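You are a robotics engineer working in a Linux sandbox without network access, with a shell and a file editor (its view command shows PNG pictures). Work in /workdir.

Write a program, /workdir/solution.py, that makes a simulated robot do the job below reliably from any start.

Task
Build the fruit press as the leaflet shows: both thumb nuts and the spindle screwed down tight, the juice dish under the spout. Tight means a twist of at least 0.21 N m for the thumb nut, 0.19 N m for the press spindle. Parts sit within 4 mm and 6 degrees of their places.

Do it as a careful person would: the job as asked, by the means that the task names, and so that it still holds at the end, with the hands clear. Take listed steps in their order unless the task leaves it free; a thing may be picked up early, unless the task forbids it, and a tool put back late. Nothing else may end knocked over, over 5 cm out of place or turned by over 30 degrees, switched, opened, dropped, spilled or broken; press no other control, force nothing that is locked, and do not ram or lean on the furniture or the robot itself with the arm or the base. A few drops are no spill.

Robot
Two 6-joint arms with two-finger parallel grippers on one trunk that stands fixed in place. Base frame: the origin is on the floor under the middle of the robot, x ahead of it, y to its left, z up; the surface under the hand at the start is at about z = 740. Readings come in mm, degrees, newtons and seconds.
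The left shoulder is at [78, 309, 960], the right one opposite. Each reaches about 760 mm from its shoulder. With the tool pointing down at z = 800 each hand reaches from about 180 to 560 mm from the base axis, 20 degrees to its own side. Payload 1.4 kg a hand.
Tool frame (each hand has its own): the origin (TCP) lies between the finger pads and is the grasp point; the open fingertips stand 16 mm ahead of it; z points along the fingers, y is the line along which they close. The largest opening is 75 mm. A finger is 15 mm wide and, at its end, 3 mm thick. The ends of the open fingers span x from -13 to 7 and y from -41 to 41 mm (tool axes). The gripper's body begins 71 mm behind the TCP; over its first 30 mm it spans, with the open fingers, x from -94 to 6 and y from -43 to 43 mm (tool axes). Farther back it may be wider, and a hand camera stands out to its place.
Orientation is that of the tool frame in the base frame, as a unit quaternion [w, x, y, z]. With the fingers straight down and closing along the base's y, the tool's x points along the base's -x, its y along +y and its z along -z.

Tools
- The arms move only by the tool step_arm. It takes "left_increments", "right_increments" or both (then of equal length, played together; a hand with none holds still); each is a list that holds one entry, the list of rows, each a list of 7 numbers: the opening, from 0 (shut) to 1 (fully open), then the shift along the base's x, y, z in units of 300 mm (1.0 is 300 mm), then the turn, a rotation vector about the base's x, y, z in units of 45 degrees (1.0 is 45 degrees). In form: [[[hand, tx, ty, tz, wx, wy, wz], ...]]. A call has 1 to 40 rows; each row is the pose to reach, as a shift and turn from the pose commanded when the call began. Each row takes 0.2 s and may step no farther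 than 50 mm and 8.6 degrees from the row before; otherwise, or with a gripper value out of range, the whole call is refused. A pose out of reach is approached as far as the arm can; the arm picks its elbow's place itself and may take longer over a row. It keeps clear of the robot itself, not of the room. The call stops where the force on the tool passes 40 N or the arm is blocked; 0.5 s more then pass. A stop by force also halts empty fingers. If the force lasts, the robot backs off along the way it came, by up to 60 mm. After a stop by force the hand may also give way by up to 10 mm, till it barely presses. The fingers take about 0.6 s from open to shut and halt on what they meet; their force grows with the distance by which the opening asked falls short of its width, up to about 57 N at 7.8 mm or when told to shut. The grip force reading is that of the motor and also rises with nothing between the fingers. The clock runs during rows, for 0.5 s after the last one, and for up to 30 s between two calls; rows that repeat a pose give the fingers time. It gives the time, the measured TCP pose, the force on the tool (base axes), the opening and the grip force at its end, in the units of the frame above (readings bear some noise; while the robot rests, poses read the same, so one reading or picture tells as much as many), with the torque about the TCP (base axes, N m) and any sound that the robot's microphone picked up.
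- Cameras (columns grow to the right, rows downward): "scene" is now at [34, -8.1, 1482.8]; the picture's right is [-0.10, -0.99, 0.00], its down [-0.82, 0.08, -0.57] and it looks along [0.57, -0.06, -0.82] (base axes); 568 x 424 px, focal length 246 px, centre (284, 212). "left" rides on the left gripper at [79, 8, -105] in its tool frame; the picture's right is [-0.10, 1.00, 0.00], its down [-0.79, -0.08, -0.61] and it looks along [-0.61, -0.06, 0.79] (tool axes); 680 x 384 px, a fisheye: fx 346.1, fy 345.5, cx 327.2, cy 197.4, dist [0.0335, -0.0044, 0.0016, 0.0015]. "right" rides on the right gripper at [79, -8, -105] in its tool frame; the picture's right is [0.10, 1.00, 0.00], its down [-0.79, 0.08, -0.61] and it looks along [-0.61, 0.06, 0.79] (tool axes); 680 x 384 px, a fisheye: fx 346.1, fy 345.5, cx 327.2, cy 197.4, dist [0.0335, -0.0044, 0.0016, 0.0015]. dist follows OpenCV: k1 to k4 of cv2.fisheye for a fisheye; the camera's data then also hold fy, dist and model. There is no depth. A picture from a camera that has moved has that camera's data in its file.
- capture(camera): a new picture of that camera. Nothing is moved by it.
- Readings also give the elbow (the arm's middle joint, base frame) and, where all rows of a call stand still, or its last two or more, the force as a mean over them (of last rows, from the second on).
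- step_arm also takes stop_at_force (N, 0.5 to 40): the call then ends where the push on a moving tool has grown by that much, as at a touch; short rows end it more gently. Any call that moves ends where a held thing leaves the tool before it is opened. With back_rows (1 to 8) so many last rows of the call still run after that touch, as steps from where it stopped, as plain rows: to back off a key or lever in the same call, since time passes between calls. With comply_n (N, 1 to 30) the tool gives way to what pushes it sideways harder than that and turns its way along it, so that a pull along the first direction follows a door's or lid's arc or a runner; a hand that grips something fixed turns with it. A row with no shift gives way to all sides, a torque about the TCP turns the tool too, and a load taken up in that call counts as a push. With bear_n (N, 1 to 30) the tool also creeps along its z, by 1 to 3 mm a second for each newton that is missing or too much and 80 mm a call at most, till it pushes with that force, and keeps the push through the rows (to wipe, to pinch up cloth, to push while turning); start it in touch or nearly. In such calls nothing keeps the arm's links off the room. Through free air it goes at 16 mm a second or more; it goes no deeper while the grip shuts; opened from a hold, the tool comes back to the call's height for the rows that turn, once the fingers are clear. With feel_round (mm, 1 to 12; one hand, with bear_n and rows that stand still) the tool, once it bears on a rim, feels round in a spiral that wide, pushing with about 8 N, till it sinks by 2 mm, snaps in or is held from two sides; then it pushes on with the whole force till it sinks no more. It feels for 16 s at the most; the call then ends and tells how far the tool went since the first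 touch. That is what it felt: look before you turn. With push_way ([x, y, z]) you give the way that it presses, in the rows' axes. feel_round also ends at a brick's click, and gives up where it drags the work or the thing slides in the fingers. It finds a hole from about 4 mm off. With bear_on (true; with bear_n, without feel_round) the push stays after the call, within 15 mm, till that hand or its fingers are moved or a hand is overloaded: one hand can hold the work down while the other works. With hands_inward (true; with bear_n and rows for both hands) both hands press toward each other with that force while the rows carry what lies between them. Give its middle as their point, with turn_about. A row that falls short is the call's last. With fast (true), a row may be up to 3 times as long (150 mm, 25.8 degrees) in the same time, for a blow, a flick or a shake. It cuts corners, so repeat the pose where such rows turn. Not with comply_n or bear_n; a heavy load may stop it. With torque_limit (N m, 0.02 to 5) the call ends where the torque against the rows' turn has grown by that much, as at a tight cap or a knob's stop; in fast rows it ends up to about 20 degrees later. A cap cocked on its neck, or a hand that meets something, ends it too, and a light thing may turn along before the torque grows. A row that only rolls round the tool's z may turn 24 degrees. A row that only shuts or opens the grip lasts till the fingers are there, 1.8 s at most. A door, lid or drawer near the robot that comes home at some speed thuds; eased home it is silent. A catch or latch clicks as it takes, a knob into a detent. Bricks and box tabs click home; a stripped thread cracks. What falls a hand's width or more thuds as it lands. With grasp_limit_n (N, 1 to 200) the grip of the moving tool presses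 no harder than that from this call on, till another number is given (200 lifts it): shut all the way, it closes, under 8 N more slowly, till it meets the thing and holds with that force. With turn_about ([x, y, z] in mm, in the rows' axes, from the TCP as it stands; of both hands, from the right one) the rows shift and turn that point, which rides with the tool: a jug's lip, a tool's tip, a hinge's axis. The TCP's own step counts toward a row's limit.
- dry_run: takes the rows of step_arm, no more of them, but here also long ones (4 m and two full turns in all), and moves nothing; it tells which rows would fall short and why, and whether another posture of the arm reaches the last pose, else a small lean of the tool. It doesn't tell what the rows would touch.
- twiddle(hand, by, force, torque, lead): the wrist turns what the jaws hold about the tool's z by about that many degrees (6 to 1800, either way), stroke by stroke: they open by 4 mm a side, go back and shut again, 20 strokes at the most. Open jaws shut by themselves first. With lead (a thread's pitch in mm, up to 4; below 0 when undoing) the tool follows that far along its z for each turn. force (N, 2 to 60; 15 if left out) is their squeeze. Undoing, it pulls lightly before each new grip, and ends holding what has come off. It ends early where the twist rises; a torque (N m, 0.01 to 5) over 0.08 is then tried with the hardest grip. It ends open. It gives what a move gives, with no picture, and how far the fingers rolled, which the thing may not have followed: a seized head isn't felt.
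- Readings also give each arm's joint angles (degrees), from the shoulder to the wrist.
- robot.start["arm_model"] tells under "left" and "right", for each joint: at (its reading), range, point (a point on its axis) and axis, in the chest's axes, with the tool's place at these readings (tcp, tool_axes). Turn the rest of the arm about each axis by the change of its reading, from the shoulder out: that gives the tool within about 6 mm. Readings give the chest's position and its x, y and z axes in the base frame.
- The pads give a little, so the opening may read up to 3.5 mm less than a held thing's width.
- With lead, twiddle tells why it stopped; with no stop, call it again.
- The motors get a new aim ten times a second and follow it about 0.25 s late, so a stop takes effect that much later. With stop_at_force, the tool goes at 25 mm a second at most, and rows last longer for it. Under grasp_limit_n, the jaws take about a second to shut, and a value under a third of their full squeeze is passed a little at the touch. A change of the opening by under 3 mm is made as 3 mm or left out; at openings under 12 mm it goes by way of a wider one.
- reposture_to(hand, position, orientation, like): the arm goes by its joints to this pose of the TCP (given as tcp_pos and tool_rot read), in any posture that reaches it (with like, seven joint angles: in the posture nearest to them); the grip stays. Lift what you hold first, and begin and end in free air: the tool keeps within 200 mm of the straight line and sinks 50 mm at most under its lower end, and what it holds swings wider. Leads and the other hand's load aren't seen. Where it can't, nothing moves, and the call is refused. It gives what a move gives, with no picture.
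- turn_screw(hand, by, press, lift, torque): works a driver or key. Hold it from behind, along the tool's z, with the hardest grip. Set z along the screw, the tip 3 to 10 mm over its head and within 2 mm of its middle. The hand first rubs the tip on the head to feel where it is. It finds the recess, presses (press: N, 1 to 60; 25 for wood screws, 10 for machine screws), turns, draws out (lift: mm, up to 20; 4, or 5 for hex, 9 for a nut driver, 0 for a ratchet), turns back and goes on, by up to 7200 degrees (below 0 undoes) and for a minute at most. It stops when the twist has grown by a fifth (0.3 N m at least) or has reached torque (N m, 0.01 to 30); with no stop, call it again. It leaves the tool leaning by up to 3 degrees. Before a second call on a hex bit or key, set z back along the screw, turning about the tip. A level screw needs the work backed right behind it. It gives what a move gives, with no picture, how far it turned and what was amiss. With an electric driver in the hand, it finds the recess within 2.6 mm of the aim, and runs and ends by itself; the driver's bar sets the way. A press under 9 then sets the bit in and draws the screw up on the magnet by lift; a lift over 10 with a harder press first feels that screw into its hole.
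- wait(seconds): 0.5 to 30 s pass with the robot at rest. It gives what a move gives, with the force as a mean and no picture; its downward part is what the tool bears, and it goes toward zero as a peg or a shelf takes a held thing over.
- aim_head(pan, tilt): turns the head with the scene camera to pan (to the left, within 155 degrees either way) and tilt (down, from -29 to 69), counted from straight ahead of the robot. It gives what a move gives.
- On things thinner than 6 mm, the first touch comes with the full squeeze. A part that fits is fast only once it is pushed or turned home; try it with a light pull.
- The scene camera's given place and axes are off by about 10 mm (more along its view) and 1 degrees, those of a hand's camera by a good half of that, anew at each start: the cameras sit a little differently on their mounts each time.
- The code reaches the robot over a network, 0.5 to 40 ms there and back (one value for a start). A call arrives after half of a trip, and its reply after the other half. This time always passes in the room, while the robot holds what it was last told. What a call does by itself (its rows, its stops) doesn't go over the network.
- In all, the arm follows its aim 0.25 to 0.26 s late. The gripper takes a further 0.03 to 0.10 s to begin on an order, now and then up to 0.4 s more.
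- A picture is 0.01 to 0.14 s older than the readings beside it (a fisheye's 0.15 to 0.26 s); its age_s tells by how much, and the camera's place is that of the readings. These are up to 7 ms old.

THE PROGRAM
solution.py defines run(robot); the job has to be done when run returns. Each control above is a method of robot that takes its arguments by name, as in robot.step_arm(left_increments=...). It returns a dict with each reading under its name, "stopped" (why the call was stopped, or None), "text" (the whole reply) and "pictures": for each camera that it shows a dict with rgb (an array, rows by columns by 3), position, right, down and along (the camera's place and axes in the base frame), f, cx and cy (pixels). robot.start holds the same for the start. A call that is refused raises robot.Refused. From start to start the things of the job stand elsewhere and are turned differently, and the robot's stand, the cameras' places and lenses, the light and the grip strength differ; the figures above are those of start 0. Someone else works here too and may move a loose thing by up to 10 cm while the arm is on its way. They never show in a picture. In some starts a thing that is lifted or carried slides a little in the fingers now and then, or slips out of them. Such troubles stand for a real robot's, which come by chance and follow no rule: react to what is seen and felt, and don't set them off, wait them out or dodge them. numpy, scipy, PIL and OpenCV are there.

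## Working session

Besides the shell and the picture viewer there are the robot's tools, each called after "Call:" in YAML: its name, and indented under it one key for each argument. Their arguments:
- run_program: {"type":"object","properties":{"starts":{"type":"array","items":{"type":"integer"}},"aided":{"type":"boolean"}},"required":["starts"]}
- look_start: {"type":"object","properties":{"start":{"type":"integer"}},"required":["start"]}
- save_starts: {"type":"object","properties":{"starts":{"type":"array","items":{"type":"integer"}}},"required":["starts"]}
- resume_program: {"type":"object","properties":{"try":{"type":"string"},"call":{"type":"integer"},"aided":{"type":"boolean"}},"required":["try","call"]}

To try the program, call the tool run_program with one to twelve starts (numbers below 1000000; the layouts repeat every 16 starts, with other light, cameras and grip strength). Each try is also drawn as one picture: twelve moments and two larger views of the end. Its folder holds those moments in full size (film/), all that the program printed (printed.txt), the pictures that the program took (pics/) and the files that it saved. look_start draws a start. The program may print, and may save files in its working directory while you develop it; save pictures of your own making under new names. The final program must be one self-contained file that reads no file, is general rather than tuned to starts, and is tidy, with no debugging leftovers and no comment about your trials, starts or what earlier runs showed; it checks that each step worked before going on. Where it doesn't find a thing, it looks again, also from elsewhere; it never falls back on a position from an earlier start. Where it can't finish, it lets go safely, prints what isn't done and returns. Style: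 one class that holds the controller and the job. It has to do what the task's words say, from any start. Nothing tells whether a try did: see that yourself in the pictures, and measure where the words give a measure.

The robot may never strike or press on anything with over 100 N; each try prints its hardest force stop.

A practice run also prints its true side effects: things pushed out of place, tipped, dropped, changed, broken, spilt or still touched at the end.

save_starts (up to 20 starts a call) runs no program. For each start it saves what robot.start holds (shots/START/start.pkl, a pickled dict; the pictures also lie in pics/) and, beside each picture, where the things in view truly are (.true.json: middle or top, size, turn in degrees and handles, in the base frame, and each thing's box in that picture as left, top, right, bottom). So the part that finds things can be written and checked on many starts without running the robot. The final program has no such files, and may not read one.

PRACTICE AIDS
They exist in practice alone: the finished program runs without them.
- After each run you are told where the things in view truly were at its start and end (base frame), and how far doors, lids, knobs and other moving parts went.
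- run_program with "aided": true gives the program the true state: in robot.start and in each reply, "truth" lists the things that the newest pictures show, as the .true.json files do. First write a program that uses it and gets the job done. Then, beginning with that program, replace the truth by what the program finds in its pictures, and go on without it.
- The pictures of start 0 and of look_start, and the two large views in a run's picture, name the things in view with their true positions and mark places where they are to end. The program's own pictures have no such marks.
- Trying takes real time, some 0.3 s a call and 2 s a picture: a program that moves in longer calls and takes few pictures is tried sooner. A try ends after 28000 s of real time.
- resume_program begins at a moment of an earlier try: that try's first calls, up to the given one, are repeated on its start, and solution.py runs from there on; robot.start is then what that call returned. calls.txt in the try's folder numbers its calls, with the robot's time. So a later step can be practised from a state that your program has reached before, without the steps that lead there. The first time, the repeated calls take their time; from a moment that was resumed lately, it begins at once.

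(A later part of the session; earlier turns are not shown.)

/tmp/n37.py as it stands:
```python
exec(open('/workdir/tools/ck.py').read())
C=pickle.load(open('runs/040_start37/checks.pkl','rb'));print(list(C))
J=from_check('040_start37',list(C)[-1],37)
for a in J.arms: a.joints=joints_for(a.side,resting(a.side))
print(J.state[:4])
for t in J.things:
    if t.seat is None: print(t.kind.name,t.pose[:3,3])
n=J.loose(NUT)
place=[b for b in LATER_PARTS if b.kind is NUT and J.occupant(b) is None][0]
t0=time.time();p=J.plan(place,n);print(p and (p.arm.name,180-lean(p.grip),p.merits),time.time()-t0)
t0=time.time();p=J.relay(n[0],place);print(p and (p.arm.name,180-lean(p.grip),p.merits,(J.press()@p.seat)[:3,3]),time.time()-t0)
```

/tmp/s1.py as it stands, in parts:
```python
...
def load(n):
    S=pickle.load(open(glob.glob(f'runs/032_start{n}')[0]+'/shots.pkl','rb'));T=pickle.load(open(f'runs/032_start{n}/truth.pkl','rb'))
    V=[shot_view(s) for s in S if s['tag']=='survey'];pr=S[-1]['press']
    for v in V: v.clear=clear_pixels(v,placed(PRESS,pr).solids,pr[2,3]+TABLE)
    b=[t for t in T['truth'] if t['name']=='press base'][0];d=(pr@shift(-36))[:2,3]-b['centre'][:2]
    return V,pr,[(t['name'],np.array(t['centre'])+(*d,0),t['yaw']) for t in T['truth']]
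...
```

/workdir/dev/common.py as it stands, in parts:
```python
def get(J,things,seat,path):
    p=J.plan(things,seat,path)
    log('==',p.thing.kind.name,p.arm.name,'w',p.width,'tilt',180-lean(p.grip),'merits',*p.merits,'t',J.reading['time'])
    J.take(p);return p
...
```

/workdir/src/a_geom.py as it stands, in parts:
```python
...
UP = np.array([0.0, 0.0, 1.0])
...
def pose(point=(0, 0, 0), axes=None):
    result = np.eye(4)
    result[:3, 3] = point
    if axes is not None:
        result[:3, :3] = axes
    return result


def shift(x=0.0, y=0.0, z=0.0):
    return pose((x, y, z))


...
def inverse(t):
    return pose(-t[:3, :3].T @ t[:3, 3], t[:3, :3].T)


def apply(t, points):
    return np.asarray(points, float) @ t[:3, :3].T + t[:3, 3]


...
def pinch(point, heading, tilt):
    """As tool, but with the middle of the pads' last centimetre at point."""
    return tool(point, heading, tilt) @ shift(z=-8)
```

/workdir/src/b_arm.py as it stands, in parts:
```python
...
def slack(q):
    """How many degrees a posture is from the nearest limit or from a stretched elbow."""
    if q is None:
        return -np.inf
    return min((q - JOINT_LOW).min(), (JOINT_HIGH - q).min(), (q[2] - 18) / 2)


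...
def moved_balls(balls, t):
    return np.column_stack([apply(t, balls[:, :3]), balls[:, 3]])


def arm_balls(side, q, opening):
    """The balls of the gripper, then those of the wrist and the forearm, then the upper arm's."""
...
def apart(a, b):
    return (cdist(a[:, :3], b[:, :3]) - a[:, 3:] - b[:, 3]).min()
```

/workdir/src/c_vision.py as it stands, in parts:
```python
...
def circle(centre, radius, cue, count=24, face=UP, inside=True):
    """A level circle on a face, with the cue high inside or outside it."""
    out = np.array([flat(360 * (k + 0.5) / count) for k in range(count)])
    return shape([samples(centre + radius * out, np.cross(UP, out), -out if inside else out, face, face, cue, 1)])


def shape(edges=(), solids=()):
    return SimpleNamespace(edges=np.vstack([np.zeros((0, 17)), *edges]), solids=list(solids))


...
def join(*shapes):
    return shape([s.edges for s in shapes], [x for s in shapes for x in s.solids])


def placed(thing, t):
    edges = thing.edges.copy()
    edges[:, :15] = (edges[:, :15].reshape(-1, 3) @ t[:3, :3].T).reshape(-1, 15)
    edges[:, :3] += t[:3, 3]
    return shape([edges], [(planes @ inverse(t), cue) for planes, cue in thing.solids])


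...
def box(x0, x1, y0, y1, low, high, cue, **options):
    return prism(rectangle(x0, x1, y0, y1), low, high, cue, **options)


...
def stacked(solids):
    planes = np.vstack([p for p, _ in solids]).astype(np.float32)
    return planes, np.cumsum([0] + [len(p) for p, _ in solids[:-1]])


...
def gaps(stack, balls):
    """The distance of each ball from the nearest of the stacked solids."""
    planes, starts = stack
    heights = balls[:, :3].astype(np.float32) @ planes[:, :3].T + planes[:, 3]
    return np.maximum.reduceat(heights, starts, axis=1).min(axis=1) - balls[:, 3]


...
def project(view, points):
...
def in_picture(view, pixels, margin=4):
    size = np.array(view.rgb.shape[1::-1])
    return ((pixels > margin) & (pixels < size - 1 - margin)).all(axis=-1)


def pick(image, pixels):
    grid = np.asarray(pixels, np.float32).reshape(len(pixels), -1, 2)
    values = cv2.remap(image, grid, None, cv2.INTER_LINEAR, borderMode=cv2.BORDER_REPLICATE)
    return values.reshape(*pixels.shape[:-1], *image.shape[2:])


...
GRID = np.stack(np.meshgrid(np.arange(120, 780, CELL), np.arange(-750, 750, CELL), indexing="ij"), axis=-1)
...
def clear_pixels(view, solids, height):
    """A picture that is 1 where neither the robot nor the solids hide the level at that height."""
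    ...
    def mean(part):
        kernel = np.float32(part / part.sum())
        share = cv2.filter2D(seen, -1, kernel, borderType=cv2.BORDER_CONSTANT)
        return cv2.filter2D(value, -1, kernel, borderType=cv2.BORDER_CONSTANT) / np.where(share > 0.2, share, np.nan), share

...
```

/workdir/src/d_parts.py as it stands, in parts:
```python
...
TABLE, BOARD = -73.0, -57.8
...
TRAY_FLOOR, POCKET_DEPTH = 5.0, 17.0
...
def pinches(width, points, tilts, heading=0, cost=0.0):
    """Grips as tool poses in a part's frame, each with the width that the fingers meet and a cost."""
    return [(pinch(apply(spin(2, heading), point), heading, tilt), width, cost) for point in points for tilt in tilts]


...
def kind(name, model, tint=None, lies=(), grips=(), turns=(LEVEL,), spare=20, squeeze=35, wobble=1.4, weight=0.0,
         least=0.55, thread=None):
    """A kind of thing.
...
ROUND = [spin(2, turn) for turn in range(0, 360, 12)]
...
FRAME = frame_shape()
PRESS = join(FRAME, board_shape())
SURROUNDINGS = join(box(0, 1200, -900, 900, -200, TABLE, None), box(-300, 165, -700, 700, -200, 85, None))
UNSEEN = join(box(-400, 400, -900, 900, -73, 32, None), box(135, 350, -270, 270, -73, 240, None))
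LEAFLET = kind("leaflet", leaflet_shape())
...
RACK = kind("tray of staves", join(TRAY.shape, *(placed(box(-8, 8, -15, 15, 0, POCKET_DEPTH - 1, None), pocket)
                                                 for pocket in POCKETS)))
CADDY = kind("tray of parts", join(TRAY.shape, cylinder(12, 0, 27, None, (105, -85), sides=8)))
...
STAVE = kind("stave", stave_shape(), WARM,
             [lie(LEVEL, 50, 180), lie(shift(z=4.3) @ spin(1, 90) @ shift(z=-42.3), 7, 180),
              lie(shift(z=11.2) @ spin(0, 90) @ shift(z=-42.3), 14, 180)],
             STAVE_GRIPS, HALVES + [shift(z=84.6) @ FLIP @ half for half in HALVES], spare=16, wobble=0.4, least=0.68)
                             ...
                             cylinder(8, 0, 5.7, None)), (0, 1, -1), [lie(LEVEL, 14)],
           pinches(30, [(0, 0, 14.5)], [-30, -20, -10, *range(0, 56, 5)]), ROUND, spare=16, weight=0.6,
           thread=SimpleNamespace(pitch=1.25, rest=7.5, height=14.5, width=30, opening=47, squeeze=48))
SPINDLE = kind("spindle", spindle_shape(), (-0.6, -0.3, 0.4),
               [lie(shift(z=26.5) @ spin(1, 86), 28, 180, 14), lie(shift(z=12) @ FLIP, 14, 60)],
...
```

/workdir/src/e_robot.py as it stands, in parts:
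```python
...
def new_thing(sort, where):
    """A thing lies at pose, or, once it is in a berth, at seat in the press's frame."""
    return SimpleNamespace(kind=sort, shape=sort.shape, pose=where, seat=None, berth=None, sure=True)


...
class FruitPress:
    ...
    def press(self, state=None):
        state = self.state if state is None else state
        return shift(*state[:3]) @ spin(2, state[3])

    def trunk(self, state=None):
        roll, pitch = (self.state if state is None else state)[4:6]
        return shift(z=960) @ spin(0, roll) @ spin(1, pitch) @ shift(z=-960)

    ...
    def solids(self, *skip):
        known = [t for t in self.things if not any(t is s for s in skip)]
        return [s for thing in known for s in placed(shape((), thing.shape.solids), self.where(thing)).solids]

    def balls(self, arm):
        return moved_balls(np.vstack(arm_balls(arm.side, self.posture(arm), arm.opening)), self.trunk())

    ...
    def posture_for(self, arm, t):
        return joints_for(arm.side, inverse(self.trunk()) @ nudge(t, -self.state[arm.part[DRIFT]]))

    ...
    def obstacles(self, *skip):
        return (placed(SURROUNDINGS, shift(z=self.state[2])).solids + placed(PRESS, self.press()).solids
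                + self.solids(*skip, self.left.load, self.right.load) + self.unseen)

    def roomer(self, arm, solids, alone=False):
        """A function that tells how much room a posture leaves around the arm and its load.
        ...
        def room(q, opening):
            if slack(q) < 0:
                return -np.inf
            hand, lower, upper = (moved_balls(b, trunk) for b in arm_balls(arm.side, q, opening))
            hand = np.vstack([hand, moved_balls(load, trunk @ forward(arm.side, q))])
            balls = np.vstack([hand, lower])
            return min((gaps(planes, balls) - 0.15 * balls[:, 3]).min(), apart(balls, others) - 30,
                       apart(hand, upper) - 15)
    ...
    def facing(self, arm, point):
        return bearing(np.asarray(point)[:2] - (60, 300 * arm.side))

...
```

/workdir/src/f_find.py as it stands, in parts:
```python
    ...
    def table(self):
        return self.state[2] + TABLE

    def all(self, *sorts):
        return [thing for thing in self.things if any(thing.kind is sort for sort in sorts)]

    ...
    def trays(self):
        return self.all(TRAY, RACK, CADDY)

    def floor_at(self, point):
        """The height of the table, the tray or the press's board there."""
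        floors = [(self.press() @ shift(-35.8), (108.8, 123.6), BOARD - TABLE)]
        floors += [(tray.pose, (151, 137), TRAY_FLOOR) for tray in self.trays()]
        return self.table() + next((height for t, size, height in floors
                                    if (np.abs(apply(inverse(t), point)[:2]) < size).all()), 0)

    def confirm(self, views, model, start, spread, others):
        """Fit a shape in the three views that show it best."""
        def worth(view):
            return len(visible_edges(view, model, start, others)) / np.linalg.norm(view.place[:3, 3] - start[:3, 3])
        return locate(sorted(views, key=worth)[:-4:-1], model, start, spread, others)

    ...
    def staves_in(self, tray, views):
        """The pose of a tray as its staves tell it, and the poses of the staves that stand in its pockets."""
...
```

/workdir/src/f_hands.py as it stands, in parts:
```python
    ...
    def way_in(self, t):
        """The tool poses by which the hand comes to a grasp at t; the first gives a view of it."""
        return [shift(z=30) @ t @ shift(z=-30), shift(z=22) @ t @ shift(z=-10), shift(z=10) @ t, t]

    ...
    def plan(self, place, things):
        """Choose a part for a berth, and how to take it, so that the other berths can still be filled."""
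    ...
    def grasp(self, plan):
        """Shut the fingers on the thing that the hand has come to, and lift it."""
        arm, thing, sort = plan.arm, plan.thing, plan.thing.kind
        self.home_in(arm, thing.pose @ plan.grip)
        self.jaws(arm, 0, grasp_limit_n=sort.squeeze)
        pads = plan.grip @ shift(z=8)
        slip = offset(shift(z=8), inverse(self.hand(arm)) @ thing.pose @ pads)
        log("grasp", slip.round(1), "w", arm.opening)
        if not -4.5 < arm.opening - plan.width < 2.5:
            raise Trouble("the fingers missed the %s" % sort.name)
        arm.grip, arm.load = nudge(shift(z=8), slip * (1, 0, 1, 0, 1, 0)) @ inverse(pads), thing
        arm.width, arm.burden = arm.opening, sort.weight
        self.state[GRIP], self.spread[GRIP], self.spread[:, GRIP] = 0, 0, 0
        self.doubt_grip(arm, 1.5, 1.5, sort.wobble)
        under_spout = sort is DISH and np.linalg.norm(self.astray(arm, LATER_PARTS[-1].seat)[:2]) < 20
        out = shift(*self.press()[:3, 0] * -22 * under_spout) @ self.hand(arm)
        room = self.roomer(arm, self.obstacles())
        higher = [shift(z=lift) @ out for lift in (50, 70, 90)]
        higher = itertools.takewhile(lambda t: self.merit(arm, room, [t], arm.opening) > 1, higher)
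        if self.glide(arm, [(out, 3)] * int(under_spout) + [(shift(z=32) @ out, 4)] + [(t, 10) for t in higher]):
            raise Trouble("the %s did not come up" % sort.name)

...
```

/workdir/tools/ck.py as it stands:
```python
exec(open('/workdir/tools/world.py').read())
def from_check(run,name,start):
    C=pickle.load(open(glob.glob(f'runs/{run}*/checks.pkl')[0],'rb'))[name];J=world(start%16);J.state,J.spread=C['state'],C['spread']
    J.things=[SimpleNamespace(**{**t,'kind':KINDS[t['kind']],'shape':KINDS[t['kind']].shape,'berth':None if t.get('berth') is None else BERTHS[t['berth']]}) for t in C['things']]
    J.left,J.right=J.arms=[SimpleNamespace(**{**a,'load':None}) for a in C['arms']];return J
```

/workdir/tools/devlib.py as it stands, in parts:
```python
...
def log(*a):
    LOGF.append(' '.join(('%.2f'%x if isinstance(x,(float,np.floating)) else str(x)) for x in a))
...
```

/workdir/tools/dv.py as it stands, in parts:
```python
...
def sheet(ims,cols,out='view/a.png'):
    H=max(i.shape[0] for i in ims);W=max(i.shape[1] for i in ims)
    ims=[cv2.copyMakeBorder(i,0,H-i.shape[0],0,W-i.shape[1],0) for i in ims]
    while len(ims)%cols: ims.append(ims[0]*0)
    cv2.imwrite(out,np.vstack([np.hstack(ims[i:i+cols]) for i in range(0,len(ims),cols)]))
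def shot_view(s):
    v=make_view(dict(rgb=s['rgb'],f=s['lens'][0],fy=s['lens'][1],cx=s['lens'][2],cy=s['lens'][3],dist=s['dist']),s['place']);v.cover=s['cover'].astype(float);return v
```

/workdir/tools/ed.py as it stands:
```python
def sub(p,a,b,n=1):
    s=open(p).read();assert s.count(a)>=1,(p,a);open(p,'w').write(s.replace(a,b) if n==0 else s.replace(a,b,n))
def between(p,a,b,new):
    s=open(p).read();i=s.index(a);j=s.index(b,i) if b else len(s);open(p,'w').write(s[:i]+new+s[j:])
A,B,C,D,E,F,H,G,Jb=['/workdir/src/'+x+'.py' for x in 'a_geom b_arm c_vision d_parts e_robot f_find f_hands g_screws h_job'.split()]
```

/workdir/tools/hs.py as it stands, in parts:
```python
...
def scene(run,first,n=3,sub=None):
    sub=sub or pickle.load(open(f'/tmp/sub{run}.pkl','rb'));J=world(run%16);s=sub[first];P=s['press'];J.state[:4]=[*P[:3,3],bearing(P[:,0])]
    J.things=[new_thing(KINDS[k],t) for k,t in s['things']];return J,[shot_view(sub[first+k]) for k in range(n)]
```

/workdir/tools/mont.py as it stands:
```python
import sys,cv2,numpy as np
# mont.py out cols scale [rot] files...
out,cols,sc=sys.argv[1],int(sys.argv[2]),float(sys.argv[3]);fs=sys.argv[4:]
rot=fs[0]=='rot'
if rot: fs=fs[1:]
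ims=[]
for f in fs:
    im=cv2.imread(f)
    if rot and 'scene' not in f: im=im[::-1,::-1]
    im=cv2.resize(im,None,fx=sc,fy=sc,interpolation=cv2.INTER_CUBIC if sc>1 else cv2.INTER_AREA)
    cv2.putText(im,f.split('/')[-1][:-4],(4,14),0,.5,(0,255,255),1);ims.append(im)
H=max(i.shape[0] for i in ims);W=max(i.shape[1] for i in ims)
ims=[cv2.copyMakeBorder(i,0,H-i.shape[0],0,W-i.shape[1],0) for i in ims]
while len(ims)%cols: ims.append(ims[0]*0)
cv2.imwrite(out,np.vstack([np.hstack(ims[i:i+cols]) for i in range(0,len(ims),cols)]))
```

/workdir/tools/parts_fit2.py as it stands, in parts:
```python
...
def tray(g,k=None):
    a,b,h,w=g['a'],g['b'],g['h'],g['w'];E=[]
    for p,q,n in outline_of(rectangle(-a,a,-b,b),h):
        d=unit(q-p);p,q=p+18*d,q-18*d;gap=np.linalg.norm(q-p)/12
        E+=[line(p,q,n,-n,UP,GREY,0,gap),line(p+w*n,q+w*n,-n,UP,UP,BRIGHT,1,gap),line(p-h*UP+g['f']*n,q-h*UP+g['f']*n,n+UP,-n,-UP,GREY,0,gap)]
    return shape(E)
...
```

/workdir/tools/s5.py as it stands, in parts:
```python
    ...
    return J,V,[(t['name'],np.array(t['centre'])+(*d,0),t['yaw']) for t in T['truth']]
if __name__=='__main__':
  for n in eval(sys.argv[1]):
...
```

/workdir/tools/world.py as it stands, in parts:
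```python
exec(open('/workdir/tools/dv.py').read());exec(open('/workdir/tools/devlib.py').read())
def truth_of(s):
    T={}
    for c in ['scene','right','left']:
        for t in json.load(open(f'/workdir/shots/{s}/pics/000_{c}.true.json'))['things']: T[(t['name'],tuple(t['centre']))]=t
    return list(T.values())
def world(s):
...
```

```bash
cd /workdir && cat >> /tmp/n37.py <<'E'
arm=J.right;room=J.roomer(arm,J.obstacles(n[0]),alone=True);P=n[0].pose[:3,3]+14.5*UP
f=J.facing(arm,P);print('facing',f)
for tilt in (-50,-40,-30,-20,-10,0,10,20,30,45,60):
    row=[]
    for dh in (-90,-60,-30,0,30,60,90,180):
        ws=J.way_in(pinch(P,f+dh,tilt));qs=[J.posture_for(arm,t) for t in ws]
        s=min(slack(q) for q in qs)
        row.append('%5.0f/%4.0f'%(s,min(room(q,46) for q in qs) if s>0 else -99))
    print(tilt,' '.join(row))
print(J.posture_for(arm,pinch(P,f,0)),J.posture_for(arm,pinch(P,f,-20)))
E
python /tmp/n37.py | tail -13; python - <<'E'
import pickle
S=pickle.load(open('/workdir/shots/0/start.pkl','rb'))
print([ (j['range']) for j in S['arm_model']['right']['joints']] if 'joints' in S['arm_model']['right'] else S['arm_model']['right'])
E
```

```text
facing -42.11386955564098
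-50    32/-105    14/ -24     3/ -16    -2/ -99     2/ -17    14/ -16    32/ -17  -148/ -99
-40    25/ -81    23/ -21    13/  -9     9/  -6    12/  -4    23/  -4    25/  -6  -177/ -99
-30    19/ -72    31/ -20    22/  -2    19/  -3    22/  -3    31/  -3    19/  -3   -61/ -99
-20    14/ -59    27/ -18    32/  -3    30/  -2    32/  -0    27/   0    14/  -4   -62/ -99
-10    10/ -51    20/ -15    26/  -2    28/ -12    26/ -17    20/ -15    10/  -3   -62/ -99
0     8/ -41    13/ -11    16/  -2    18/ -28    16/ -31    13/ -31     8/ -15   -62/ -99
10     7/ -30     7/  -9     7/  -3     7/ -43     7/ -48     7/ -48     7/ -29   -62/ -99
20     8/ -20     3/  -5    -2/ -99    -3/ -99    -2/ -99     3/ -68     8/ -41   -62/ -99
30     9/  -9    -1/ -99   -10/ -99   -13/ -99   -10/ -99    -1/ -99     9/ -53   -62/ -99
45    -9/ -99    -2/ -99   -20/ -99   -28/ -99   -20/ -99    -2/ -99    -8/ -99   -62/ -99
60   -27/ -99     1/ -11   -27/ -99  -177/ -99   -26/ -99     2/-124   -26/ -99   -61/ -99
[-42.18  20.74 137.38  22.4   90.79  -0.07] [-42.24  38.32 116.43  45.77  90.79   0.15]
{'at': [24.33, 5.29, 0.0, 87.27, 87.97, 89.78, 24.24], 'range': [[-148.0, 173.0], [-88.0, 118.0], [0.0, 0.0], [2.0, 175.0], [-88.0, 88.0], [2.0, 178.0], [-118.0, 118.0]], 'point': [[60.0, -300.0, -40.9], [78.2, -291.7, 0.0], [78.2, -291.7, 0.0], [100.4, -281.7, 262.9], [325.9, -179.7, 311.9], [361.2, -163.8, 237.5], [324.9, -180.1, 202.6]], 'axis': [[0.0, 0.0, 1.0], [-0.412, 0.9112, 0.0], [0.0, 0.0, 0.0], [-0.412, 0.9112, 0.0], [-0.412, 0.9112, 0.0], [-0.9111, -0.412, 0.0093], [-0.0101, -0.0003, -0.9999]], 'slides': [False, False, False, False, False, False, False], 'tcp': [279.6, -180.2, 72.0], 'tool_axes': [[-0.9999, -0.0016, 0.0101], [-0.0016, 1.0, -0.0003], [-0.0101, -0.0003, -0.9999]]}
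```

```bash
cd /workdir && ls runs/040_start37/film | head -20; python -c "
import cv2
im=cv2.imread('runs/040_start37/film.png');print(im.shape)
h=im.shape[0];cv2.imwrite('view/a.png',im[int(h*0.5):])"
```

```text
00_0s.png
01_34s.png
02_105s.png
03_164s.png
04_232s.png
05_371s.png
06_527s.png
07_826s.png
08_965s.png
09_1127s.png
10_1391s.png
11_1632s.png
(1000, 1280, 3)
```

View /workdir/view/a.png

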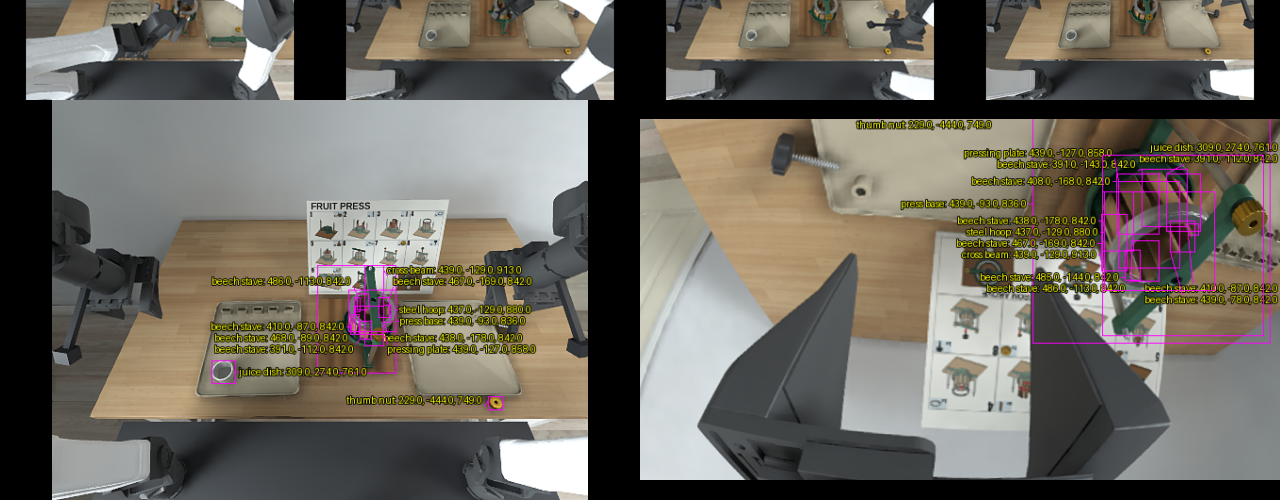

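```bash
cd /workdir && python tools/mont.py view/a.png 2 1.1 runs/040_start37/pics/002_scene.png runs/040_start32/pics/002_scene.png; cat runs/040_start37/pics/002_scene.json | head -c 600; echo; cat runs/040_start32/pics/002_scene.json | head -c 600
```

```text
{"position": [34.7, -0.0, 1483.2], "right": [-0.0011, -1.0, 0.0], "down": [-0.8196, 0.0009, -0.5729], "along": [0.5729, -0.0006, -0.8197], "f": 283.1, "cx": 284.0, "cy": 212.0, "age_s": 0.036}
{"position": [34.8, -0.2, 1483.3], "right": [-0.0017, -1.0, 0.0], "down": [-0.8186, 0.0014, -0.5744], "along": [0.5744, -0.001, -0.8186], "f": 249.6, "cx": 284.0, "cy": 212.0, "age_s": 0.039}
```

View /workdir/view/a.png

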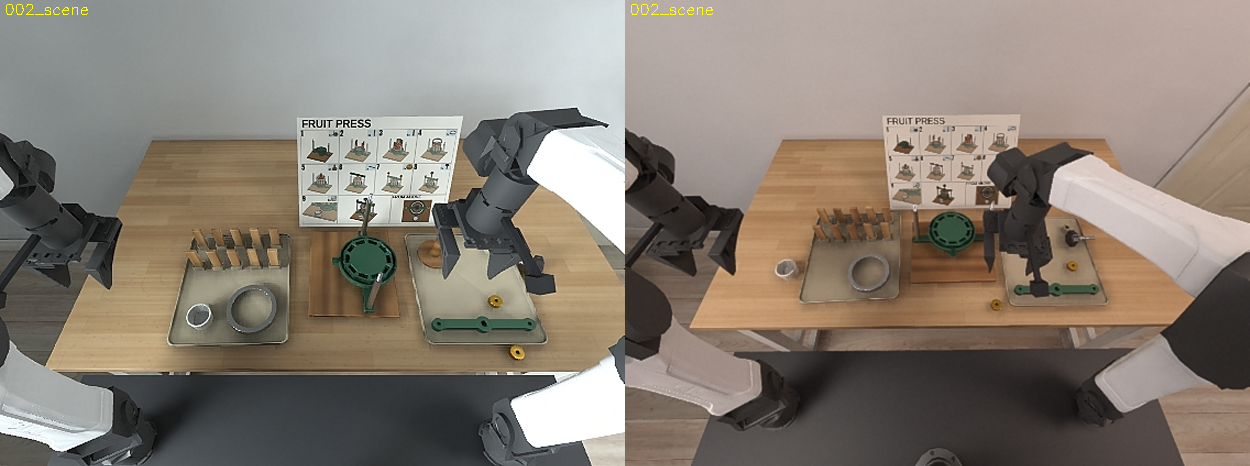

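```bash
cd /workdir && python - <<'E'
exec(open('tools/ed.py').read())
sub(D,"box(-300, 165, -700, 700, -200, 85, None)","box(-300, 154, -450, 450, -200, 76, None)")
sub(H,"if not -4.5 < arm.opening - plan.width < 2.5:","if not -4 - sort.wobble / 2 < arm.opening - plan.width < 2.5:")
E
cat >> /tmp/n37.py <<'E'
sol=J.obstacles(n[0])
for tilt,dh in ((-20,0),(-20,60),(-10,-30),(0,-30)):
  for t in J.way_in(pinch(P,f+dh,tilt))[::3]:
    q=J.posture_for(arm,t);hand,lower,upper=(moved_balls(b,J.trunk()) for b in arm_balls(-1,q,46));balls=np.vstack([hand,lower])
    g=np.array([gaps(stacked([s]),balls)-.15*balls[:,3] for s in sol]);i,j=np.unravel_index(g.argmin(),g.shape)
    print(tilt,dh,'solid',i,'ball',j,balls[j].round(),g.min().round(1),'self',apart(hand,upper)-15)
E
python /tmp/n37.py | tail -23
```

```text
('right', 20.0, (np.float64(0.3026803625562451), np.float64(1.73985513254222))) 0.44873809814453125
('right', 10.000000000000028, (np.float64(1.3923132324218752), np.float64(5.309442471794995)), array([ 257.87, -196.23,  740.81])) 46.00874853134155
facing -42.11386955564098
-50    32/ -16    14/ -16     3/ -16    -2/ -99     2/ -17    14/ -16    32/ -17  -148/ -99
-40    25/  -7    23/  -6    13/  -9     9/  -6    12/  -4    23/  -4    25/  -6  -177/ -99
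-30    19/  -6    31/  -3    22/  -2    19/  -3    22/  -3    31/  -3    19/  -3   -61/ -99
-20    14/  -7    27/  -1    32/  -3    30/  -2    32/  -0    27/   0    14/  -4   -62/ -99
-10    10/  -5    20/  -1    26/  -2    28/  -3    26/  -8    20/  -0    10/  -3   -62/ -99
0     8/  -4    13/  -0    16/  -2    18/ -17    16/ -22    13/  -0     8/  -3   -62/ -99
10     7/  -7     7/  -1     7/  -2     7/ -32     7/ -34     7/   1     7/  -3   -62/ -99
20     8/  -7     3/  -1    -2/ -99    -3/ -99    -2/ -99     3/   3     8/  -4   -62/ -99
30     9/  -4    -1/ -99   -10/ -99   -13/ -99   -10/ -99    -1/ -99     9/  -5   -62/ -99
45    -9/ -99    -2/ -99   -20/ -99   -28/ -99   -20/ -99    -2/ -99    -8/ -99   -62/ -99
60   -27/ -99     1/ -11   -27/ -99  -177/ -99   -26/ -99     2/ -31   -26/ -99   -61/ -99
[-42.18  20.74 137.38  22.4   90.79  -0.07] [-42.24  38.32 116.43  45.77  90.79   0.15]
-20 0 solid 1 ball 41 [ 206. -466.  810.    2.] 49.9 self 58.517860621833506
-20 0 solid 16 ball 6 [ 243. -431.  752.    2.] -2.0 self 71.20795154157918
-20 60 solid 16 ball 2 [ 224. -417.  807.    2.] 52.3 self 99.58398851908345
-20 60 solid 16 ball 51 [ 243. -465.  756.    3.] 0.0 self 107.84315490170076
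-10 -30 solid 1 ball 77 [ 193. -478.  883.   13.] 24.3 self 54.36364637682516
-10 -30 solid 16 ball 0 [ 242. -431.  751.    2.] -2.4 self 67.7759026556769
0 -30 solid 1 ball 77 [ 188. -462.  886.   13.] 19.0 self 44.438079932909645
0 -30 solid 16 ball 0 [ 243. -432.  750.    2.] -2.1 self 55.57569284901078
```

```bash
cd /workdir && python - <<'E'
exec(open('tools/ed.py').read())
sub(D,"""           pinches(30, [(0, 0, 14.5)], [-30, -20, -10, *range(0, 56, 5)]), ROUND, spare=16, weight=0.6,
""","""           pinches(30, [(0, 0, 14.5)], [-30, -20, -10, *range(0, 56, 5)])
           + pinches(30, [(0, 0, 18.5)], range(-30, 51, 10), cost=2), ROUND, spare=16, weight=0.6,
""")
E
python /tmp/n37.py | sed -n 9,10p; sed -n 88,112p runs/041_start38/out.txt | cut -c1-130; ls runs/041_start38/pics/*.png | xargs -n1 basename | tr '\n' ' ' | tail -c 700
```

```text
('right', 19.99999999999997, (np.float64(3.1624365234375), np.float64(2.58087271563258))) 0.7154712677001953
('right', 10.000000000000028, (np.float64(3.2859001562511025), 7), array([ 365.56, -468.96,  745.81])) 73.52050876617432
 see l True 0.93 93 True 0.81 64 grip [-1.8 -0.8 -1.9 -1.6  0.2  1. ] sd [0.6 0.8 0.8] #28
DROP hoop [495.88 100.85 900.14] 17 22
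== cross beam right 50.00 3.18 7
sight cross beam 0.83 59 [ 0.51  1.33 -2.28  0.01 -0.13  0.  ] #29
sight cross beam 0.72 60 [-0.6   0.45  0.52  0.22  0.92 -0.13] #30
 home [ 0.19  0.14 -0.91]
grasp [-0.7 -0.1 -0.6 -0.1  0.1 -0.1] w 35.20
 see r False 0.00 0 True 0.72 71 grip [ 0.2  0.2 -0.8 -0.9 -0.1  0.1] sd [0.8 1.1 1. ] #31
DROP cross beam [ 438.13 -165.35  876.49] 6 18
   [147 step_arm stopped=None] heard: thud
== stave left 20.00 7 7
sight stave 0.04 3 [ 0.07 -2.57  0.    0.3   0.01 -0.07] #32
sight stave 0.28 16 [12.92 10.66  4.46 -1.98  1.47  0.03] #33
TROUBLE the stave is not where it was
== stave left 30.00 7 7
sight stave 0.98 56 [-1.07 -0.6  -1.18 -0.43  0.26  0.25] #34
sight stave 0.92 36 [ 0.16  0.07 -3.43 -0.07 -0.03 -0.73] #35
 home [-0.84 -0.53  1.15]
grasp [ 0.7  0.1  0.6 -0.2  0.3 -0.1] w 22.30
 see l True 0.92 93 True 0.90 57 grip [-3.5  0.4  0.7 -0.1 -2.8  0.1] sd [0.8 0.9 1. ] #36
DROP stave [547.18 205.3  854.49] 7 18
   [163 step_arm stopped=None] heard: thud
== stave left 40.00 7 7
sight stave 0.91 43 [-4.09 -0.83  0.98  0.09 -0.41  0.63] #37
sight stave 0.81 22 [-0.42  0.35 -1.13 -0.09  0.14 -0.09] #38
093_right.png 098_right.png 100_right.png 106_right.png 108_right.png 109_right.png 116_right.png 117_right.png 123_right.png 125_right.png 130_right.png 136_right.png 138_right.png 143_right.png 144_right.png 151_left.png 152_left.png 154_left.png 159_left.png 160_left.png 167_right.png 169_right.png 173_right.png 180_left.png 181_left.png 184_left.png 185_left.png 187_left.png 191_left.png 197_left.png 199_left.png 204_left.png 205_left.png 210_left.png 211_left.png 213_left.png 219_left.png 220_left.png 225_scene.png 227_right.png 229_right.png 231_right.png 233_right.png 236_left.png 237_left.png 240_left.png 241_left.png 243_left.png 244_left.png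 246_left.png 247_left.png 249_scene.png 
```

```bash
cd /workdir && P=runs/041_start38/pics; python tools/mont.py view/a.png 2 0.9 rot $P/180_left.png $P/184_left.png $P/049_left.png $P/225_scene.png 2>/dev/null || python tools/mont.py view/a.png 2 0.9 rot $P/181_left.png $P/184_left.png $P/002_scene.png $P/225_scene.png
```

```text
(no output)
```

View /workdir/view/a.png

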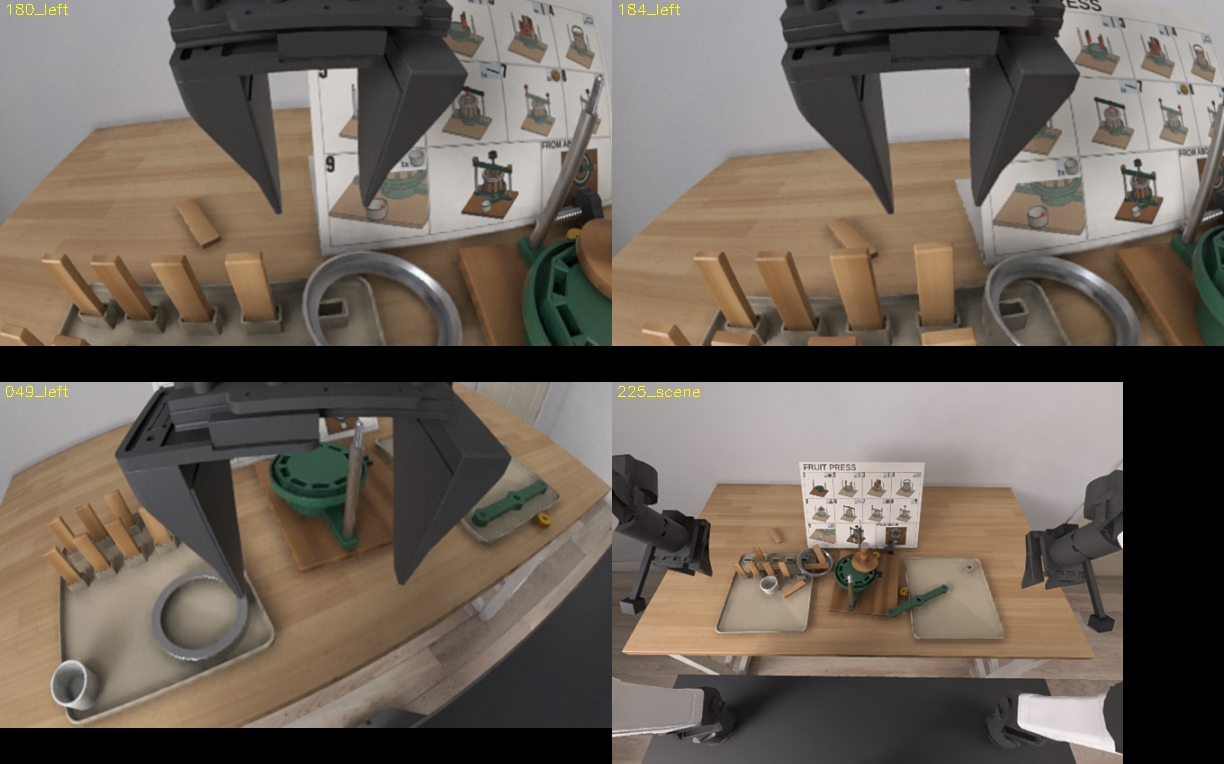

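```bash
cd /workdir && cat > /tmp/t41.py <<'E'
exec(open('/workdir/tools/ck.py').read())
for s in (32,33,34,35,37,38):
    J=from_check('041_start%d'%s,'end',s);T=pickle.load(open('runs/041_start%d/truth_c.pkl'%s,'rb'))
    b=[t for t in T if t['name']=='press base'][0];d=(J.press()@shift(-36))[:2,3]-b['centre'][:2]
    print(s,'press',J.state[:4].round(),[(t.kind.name[8:],t.pose[:2,3].round().tolist()) for t in J.trays()])
    print('   ',' | '.join('%s %s z%.0f-%.0f t%s'%(t['name'].split()[-1],(np.array(t['centre'][:2])+d).round().astype(int),t['foot_top_z'][0]-740,t['foot_top_z'][1]-740,t.get('tilt')) for t in T if t['name']=='beech stave' and t['foot_top_z'][1]<820))
print([t for t in T if t['name']=='beech stave' and t['foot_top_z'][1]<820][0])
E
python /tmp/t41.py
```

```text
32 press [519. -28. 814.   3.] [('parts', [469.0, -321.0]), ('staves', [455.0, 270.0])]
    stave [547 349] z5-28 t90 | stave [608 223] z5-28 t90
33 press [524. -45. 813.  -5.] [('parts', [449.0, -346.0]), ('staves', [464.0, 250.0])]
    stave [636 275] z0-25 t82 | stave [620 -73] z0-9 t90 | stave [540 154] z5-39 t76 | stave [626   0] z0-28 t101Traceback (most recent call last):
  File "/tmp/t41.py", line 4, in <module>
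    b=[t for t in T if t['name']=='press base'][0];d=(J.press()@shift(-36))[:2,3]-b['centre'][:2]
      ~~~~~~~~~~~~~~~~~~~~~~~~~~~~~~~~~~~~~~~~~^^^
IndexError: list index out of range
```

```bash
cd /workdir && sed -i "s/b=\[t for t in T if t\['name'\]=='press base'\]\[0\];d=(J.press()@shift(-36))\[:2,3\]-b\['centre'\]\[:2\]/b=[t for t in T+pickle.load(open('runs\/041_start%d\/truth_a.pkl'%s,'rb')) if t['name']=='press base'];d=(J.press()@shift(-36))[:2,3]-b[0]['centre'][:2] if b else 0/" /tmp/t41.py && python /tmp/t41.py | tail -9; python - <<'E'
import cv2,glob
ims=[]
for s in (32,33,34,35,37,38):
    f=sorted(glob.glob('/workdir/runs/041_start%d/pics/*scene.png'%s))[-1];im=cv2.imread(f)[130:320,110:470];ims.append(cv2.resize(im,None,fx=1.8,fy=1.8,interpolation=cv2.INTER_CUBIC))
import numpy as np
cv2.imwrite('/workdir/view/a.png',np.vstack([np.hstack(ims[i:i+2]) for i in (0,2,4)]))
E
```

```text
34 press [532.  13. 814.  -3.] [('parts', [436.0, -296.0]), ('staves', [450.0, 314.0])]
    
35 press [449. -40. 815.  -6.] [('parts', [418.0, -344.0]), ('staves', [390.0, 263.0])]
    stave [579 -33] z0-9 t90 | stave [296 106] z13-25 t91 | stave [484  86] z15-32 t96
37 press [ 433. -129.  815.  -92.] [('parts', [393.0, -391.0]), ('staves', [397.0, 207.0])]
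    stave [487 154] z5-14 t90 | stave [425 -48] z15-24 t90 | stave [ 530 -182] z11-39 t102
38 press [503.  40. 813.  86.] [('parts', [461.0, -280.0]), ('staves', [454.0, 331.0])]
    stave [554 346] z5-14 t90 | stave [556 183] z7-26 t83 | stave [605 177] z-1-42 t66 | stave [714 368] z0-9 t90 | stave [466 252] z5-14 t90
{'name': 'beech stave', 'centre': [552.0, 334.0, 749.0], 'size': [23.0, 9.0, 85.0], 'yaw': 7.0, 'tilt': 90, 'foot_top_z': [745.0, 754.0]}
```

View /workdir/view/a.png

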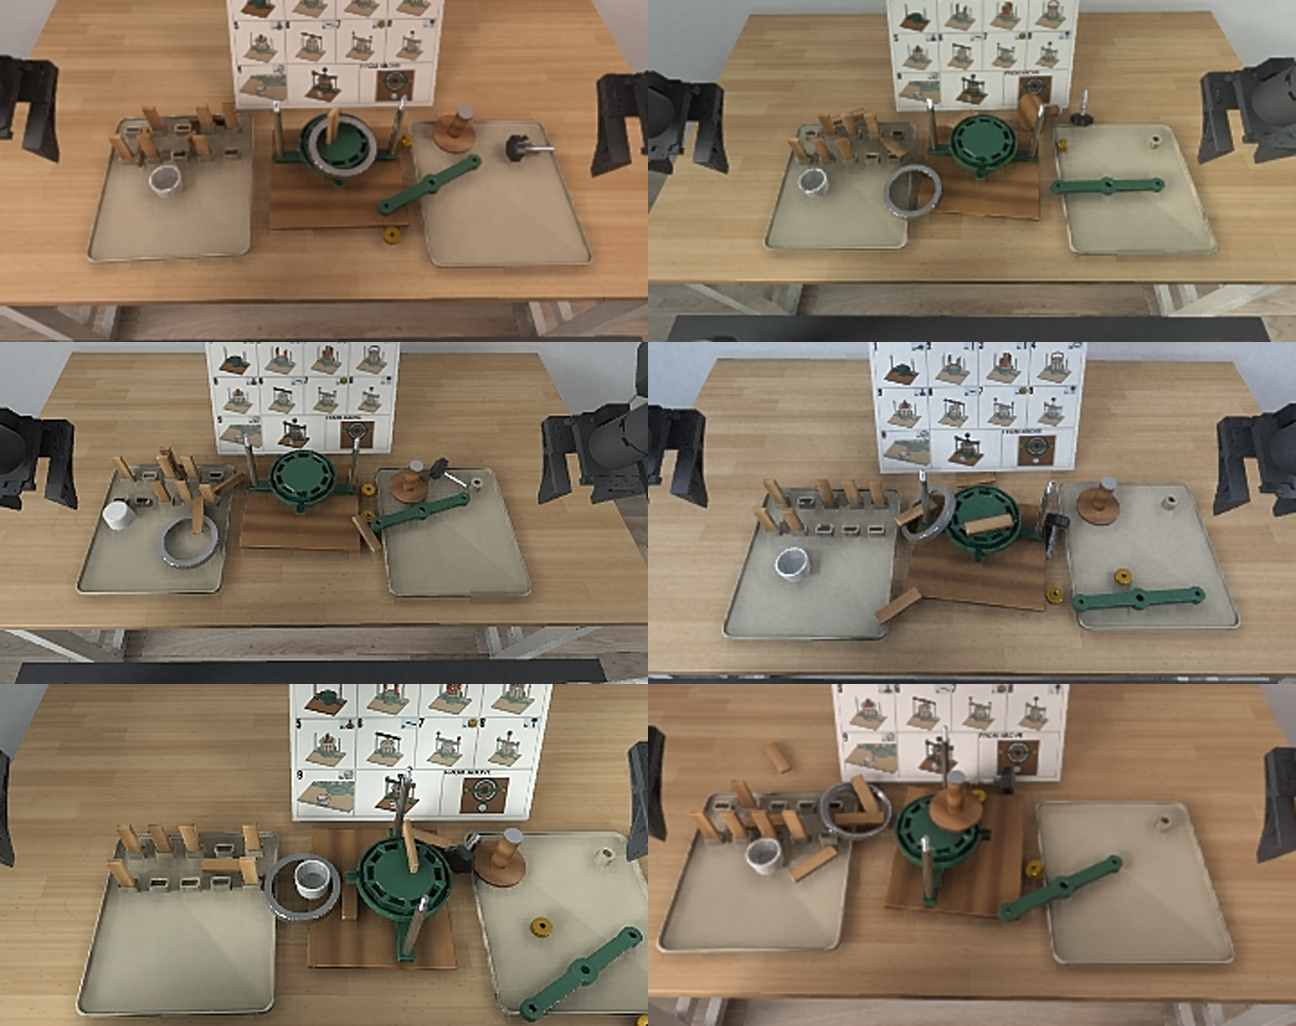

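```bash
cd /workdir && cp -r src src_bak4 && python - <<'E'
exec(open('tools/ed.py').read())
between(F,"    def floor_at(self, point):","    def confirm(",'''    def floor_at(self, points):
        """The height of the table, the tray or the press's board there."""
        floors = [(self.press() @ shift(-35.8), (108.8, 123.6), BOARD - TABLE)]
        floors += [(tray.pose, (151, 137), TRAY_FLOOR) for tray in self.trays()]
        points = np.insert(np.asarray(points)[..., :2], 2, self.table(), axis=-1)
        return self.table() + np.max([height * (np.abs(apply(inverse(t), points)[..., :2]) < size).all(axis=-1)
                                      for t, size, height in floors], axis=0)

''')
E
cat > /tmp/ls.py <<'E'
exec(open('/workdir/tools/ck.py').read())
def case(s):
    if s==40:
        J=from_check('040_start34','s2',34);S=pickle.load(open('runs/040_start34/shots.pkl','rb'));V=[shot_view(x) for x in S[28:39]]
        J.things=[t for t in J.things if not(t.kind is STAVE and t.seat is None)];tr=[(471,122)]
    else:
        J=from_check('041_start%d'%s,'end',s);V=[shot_view(x) for x in pickle.load(open('runs/041_start%d/shots.pkl'%s,'rb'))]
        T=pickle.load(open('runs/041_start%d/truth_c.pkl'%s,'rb'))
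        b=[t for t in T+pickle.load(open('runs/041_start%d/truth_a.pkl'%s,'rb')) if t['name']=='press base'];d=(J.press()@shift(-36))[:2,3]-b[0]['centre'][:2] if b else 0
        tr=[np.array(t['centre'][:2])+d for t in T if t['name']=='beech stave' and t['foot_top_z'][1]<820]
        J.things=[t for t in J.things if t.kind in (RACK,CADDY,LEAFLET)]
    rack=J.all(RACK)[0];_,st=J.staves_in(rack,V);J.things+=[new_thing(STAVE,p) for p in st]
    return J,V,tr
def edge_view(views,masks,heights):
    points,(total,weight)=np.dstack([GRID,heights]),np.zeros((2,*GRID.shape[:2]));T=np.zeros((3,*GRID.shape[:2]))
    for view,mask in zip(views,masks):
        pixels,way=project(view,points),points-view.place[:3,3];distance=np.linalg.norm(way,axis=2)
        seen=in_picture(view,pixels)&(pick(mask,pixels)>.9)&(way[...,2]<-.4*distance)
        img=np.log(pick(cv2.GaussianBlur(view.rgb,(0,0),1.0),pixels)+8)
        gx,gy=cv2.Sobel(img,-1,0,1)/8,cv2.Sobel(img,-1,1,0)/8
        t=np.array([(gx*gx).mean(2),(gx*gy).mean(2),(gy*gy).mean(2)]);m=np.sqrt(t[0]+t[2]);t=t/(m*(m+.02)+1e-9)
        T+=seen*t/distance**3;weight+=seen/distance**3
    return np.float32(T/(weight+1e-20)),np.float32(weight>0)
if __name__=='__main__':
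  ims=[]
  for s in (40,33,35,37,38,32):
    J,V,tr=case(s);known=placed(FRAME,J.press()).solids+J.solids(*J.trays())
    masks=[clear_pixels(v,known,J.table()+4) for v in V];T,seen=edge_view(V,masks,J.floor_at(GRID)+8)
    pickle.dump((T,seen,tr),open('/tmp/ev%d.pkl'%s,'wb'))
    im=cv2.cvtColor(np.uint8(np.clip((T[0]+T[2])*300,0,255)),cv2.COLOR_GRAY2BGR);im[seen==0]=(60,0,0)
    im=cv2.resize(im,None,fx=2,fy=2)
    for p in tr: cv2.circle(im,(int((p[1]+750)/3*2),int((p[0]-120)/3*2)),3,(0,0,255),-1)
    ims.append(im[::-1,::-1][:400,150:790].copy())
  sheet(ims,2)
E
python /tmp/ls.py
```

```text
Traceback (most recent call last):
  File "/tmp/ls.py", line 27, in <module>
    J,V,tr=case(s);known=placed(FRAME,J.press()).solids+J.solids(*J.trays())
           ~~~~^^^
  File "/tmp/ls.py", line 12, in case
    rack=J.all(RACK)[0];_,st=J.staves_in(rack,V);J.things+=[new_thing(STAVE,p) for p in st]
                             ~~~~~~~~~~~^^^^^^^^
  File "src", line 1360, in staves_in
IndexError: list index out of range
```

View /workdir/view/a.png

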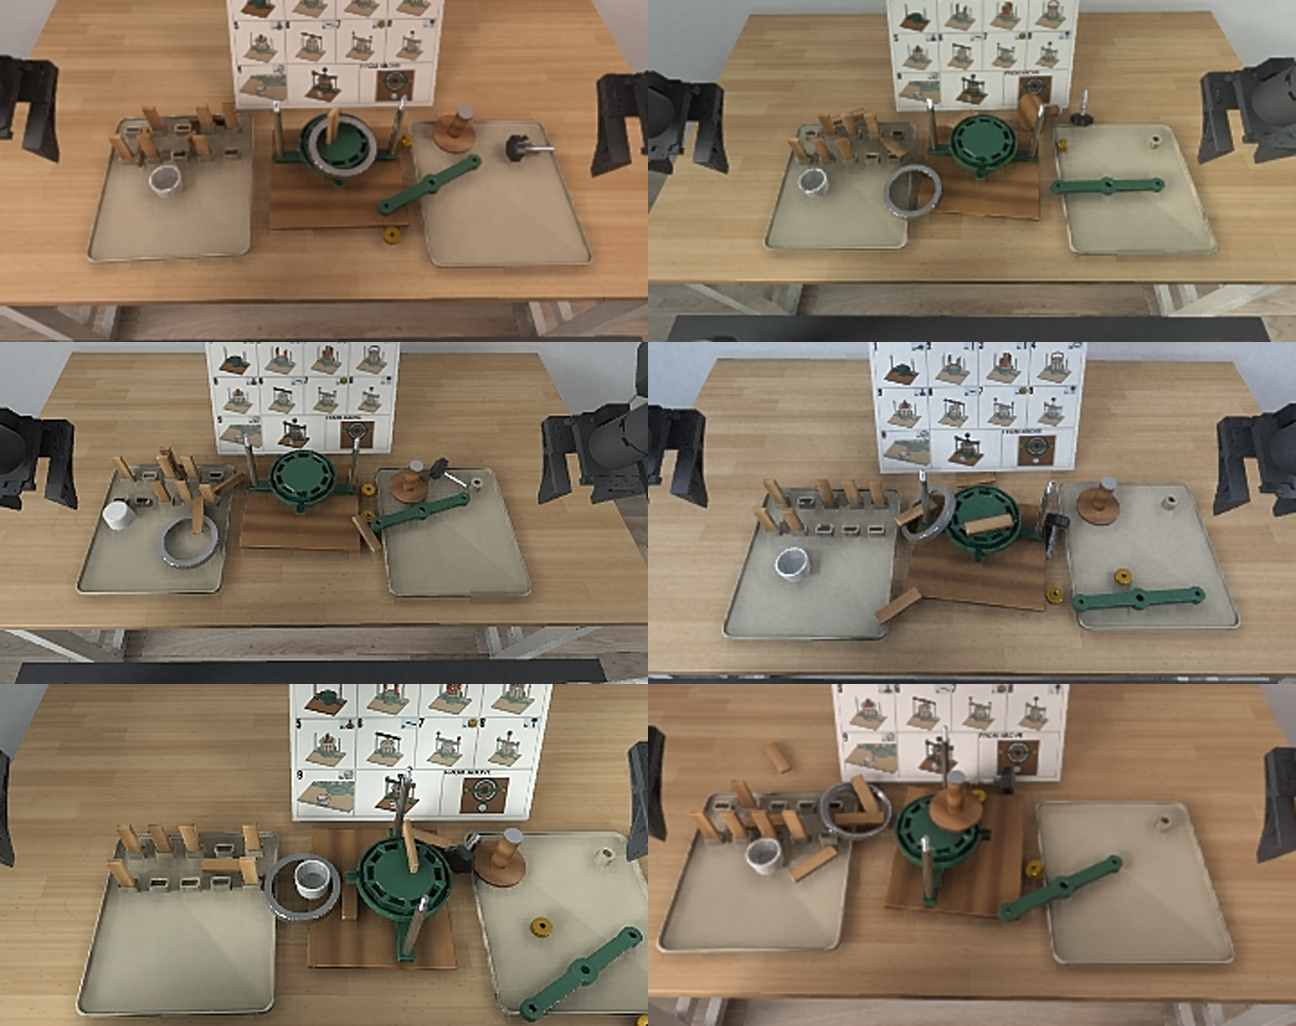

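```bash
cd /workdir && sed -i "s/^def case(s):/LOGF.append('')\ndef case(s):/; s/  for s in (40,33,35,37,38,32):/  for s in (40,33,35,37,38,32):/" /tmp/ls.py && python /tmp/ls.py && python -c "
import cv2;im=cv2.imread('/workdir/view/a.png');cv2.imwrite('/workdir/view/a.png',cv2.resize(im,None,fx=.85,fy=.85,interpolation=cv2.INTER_AREA))" && echo ok
```

```text
ok
```

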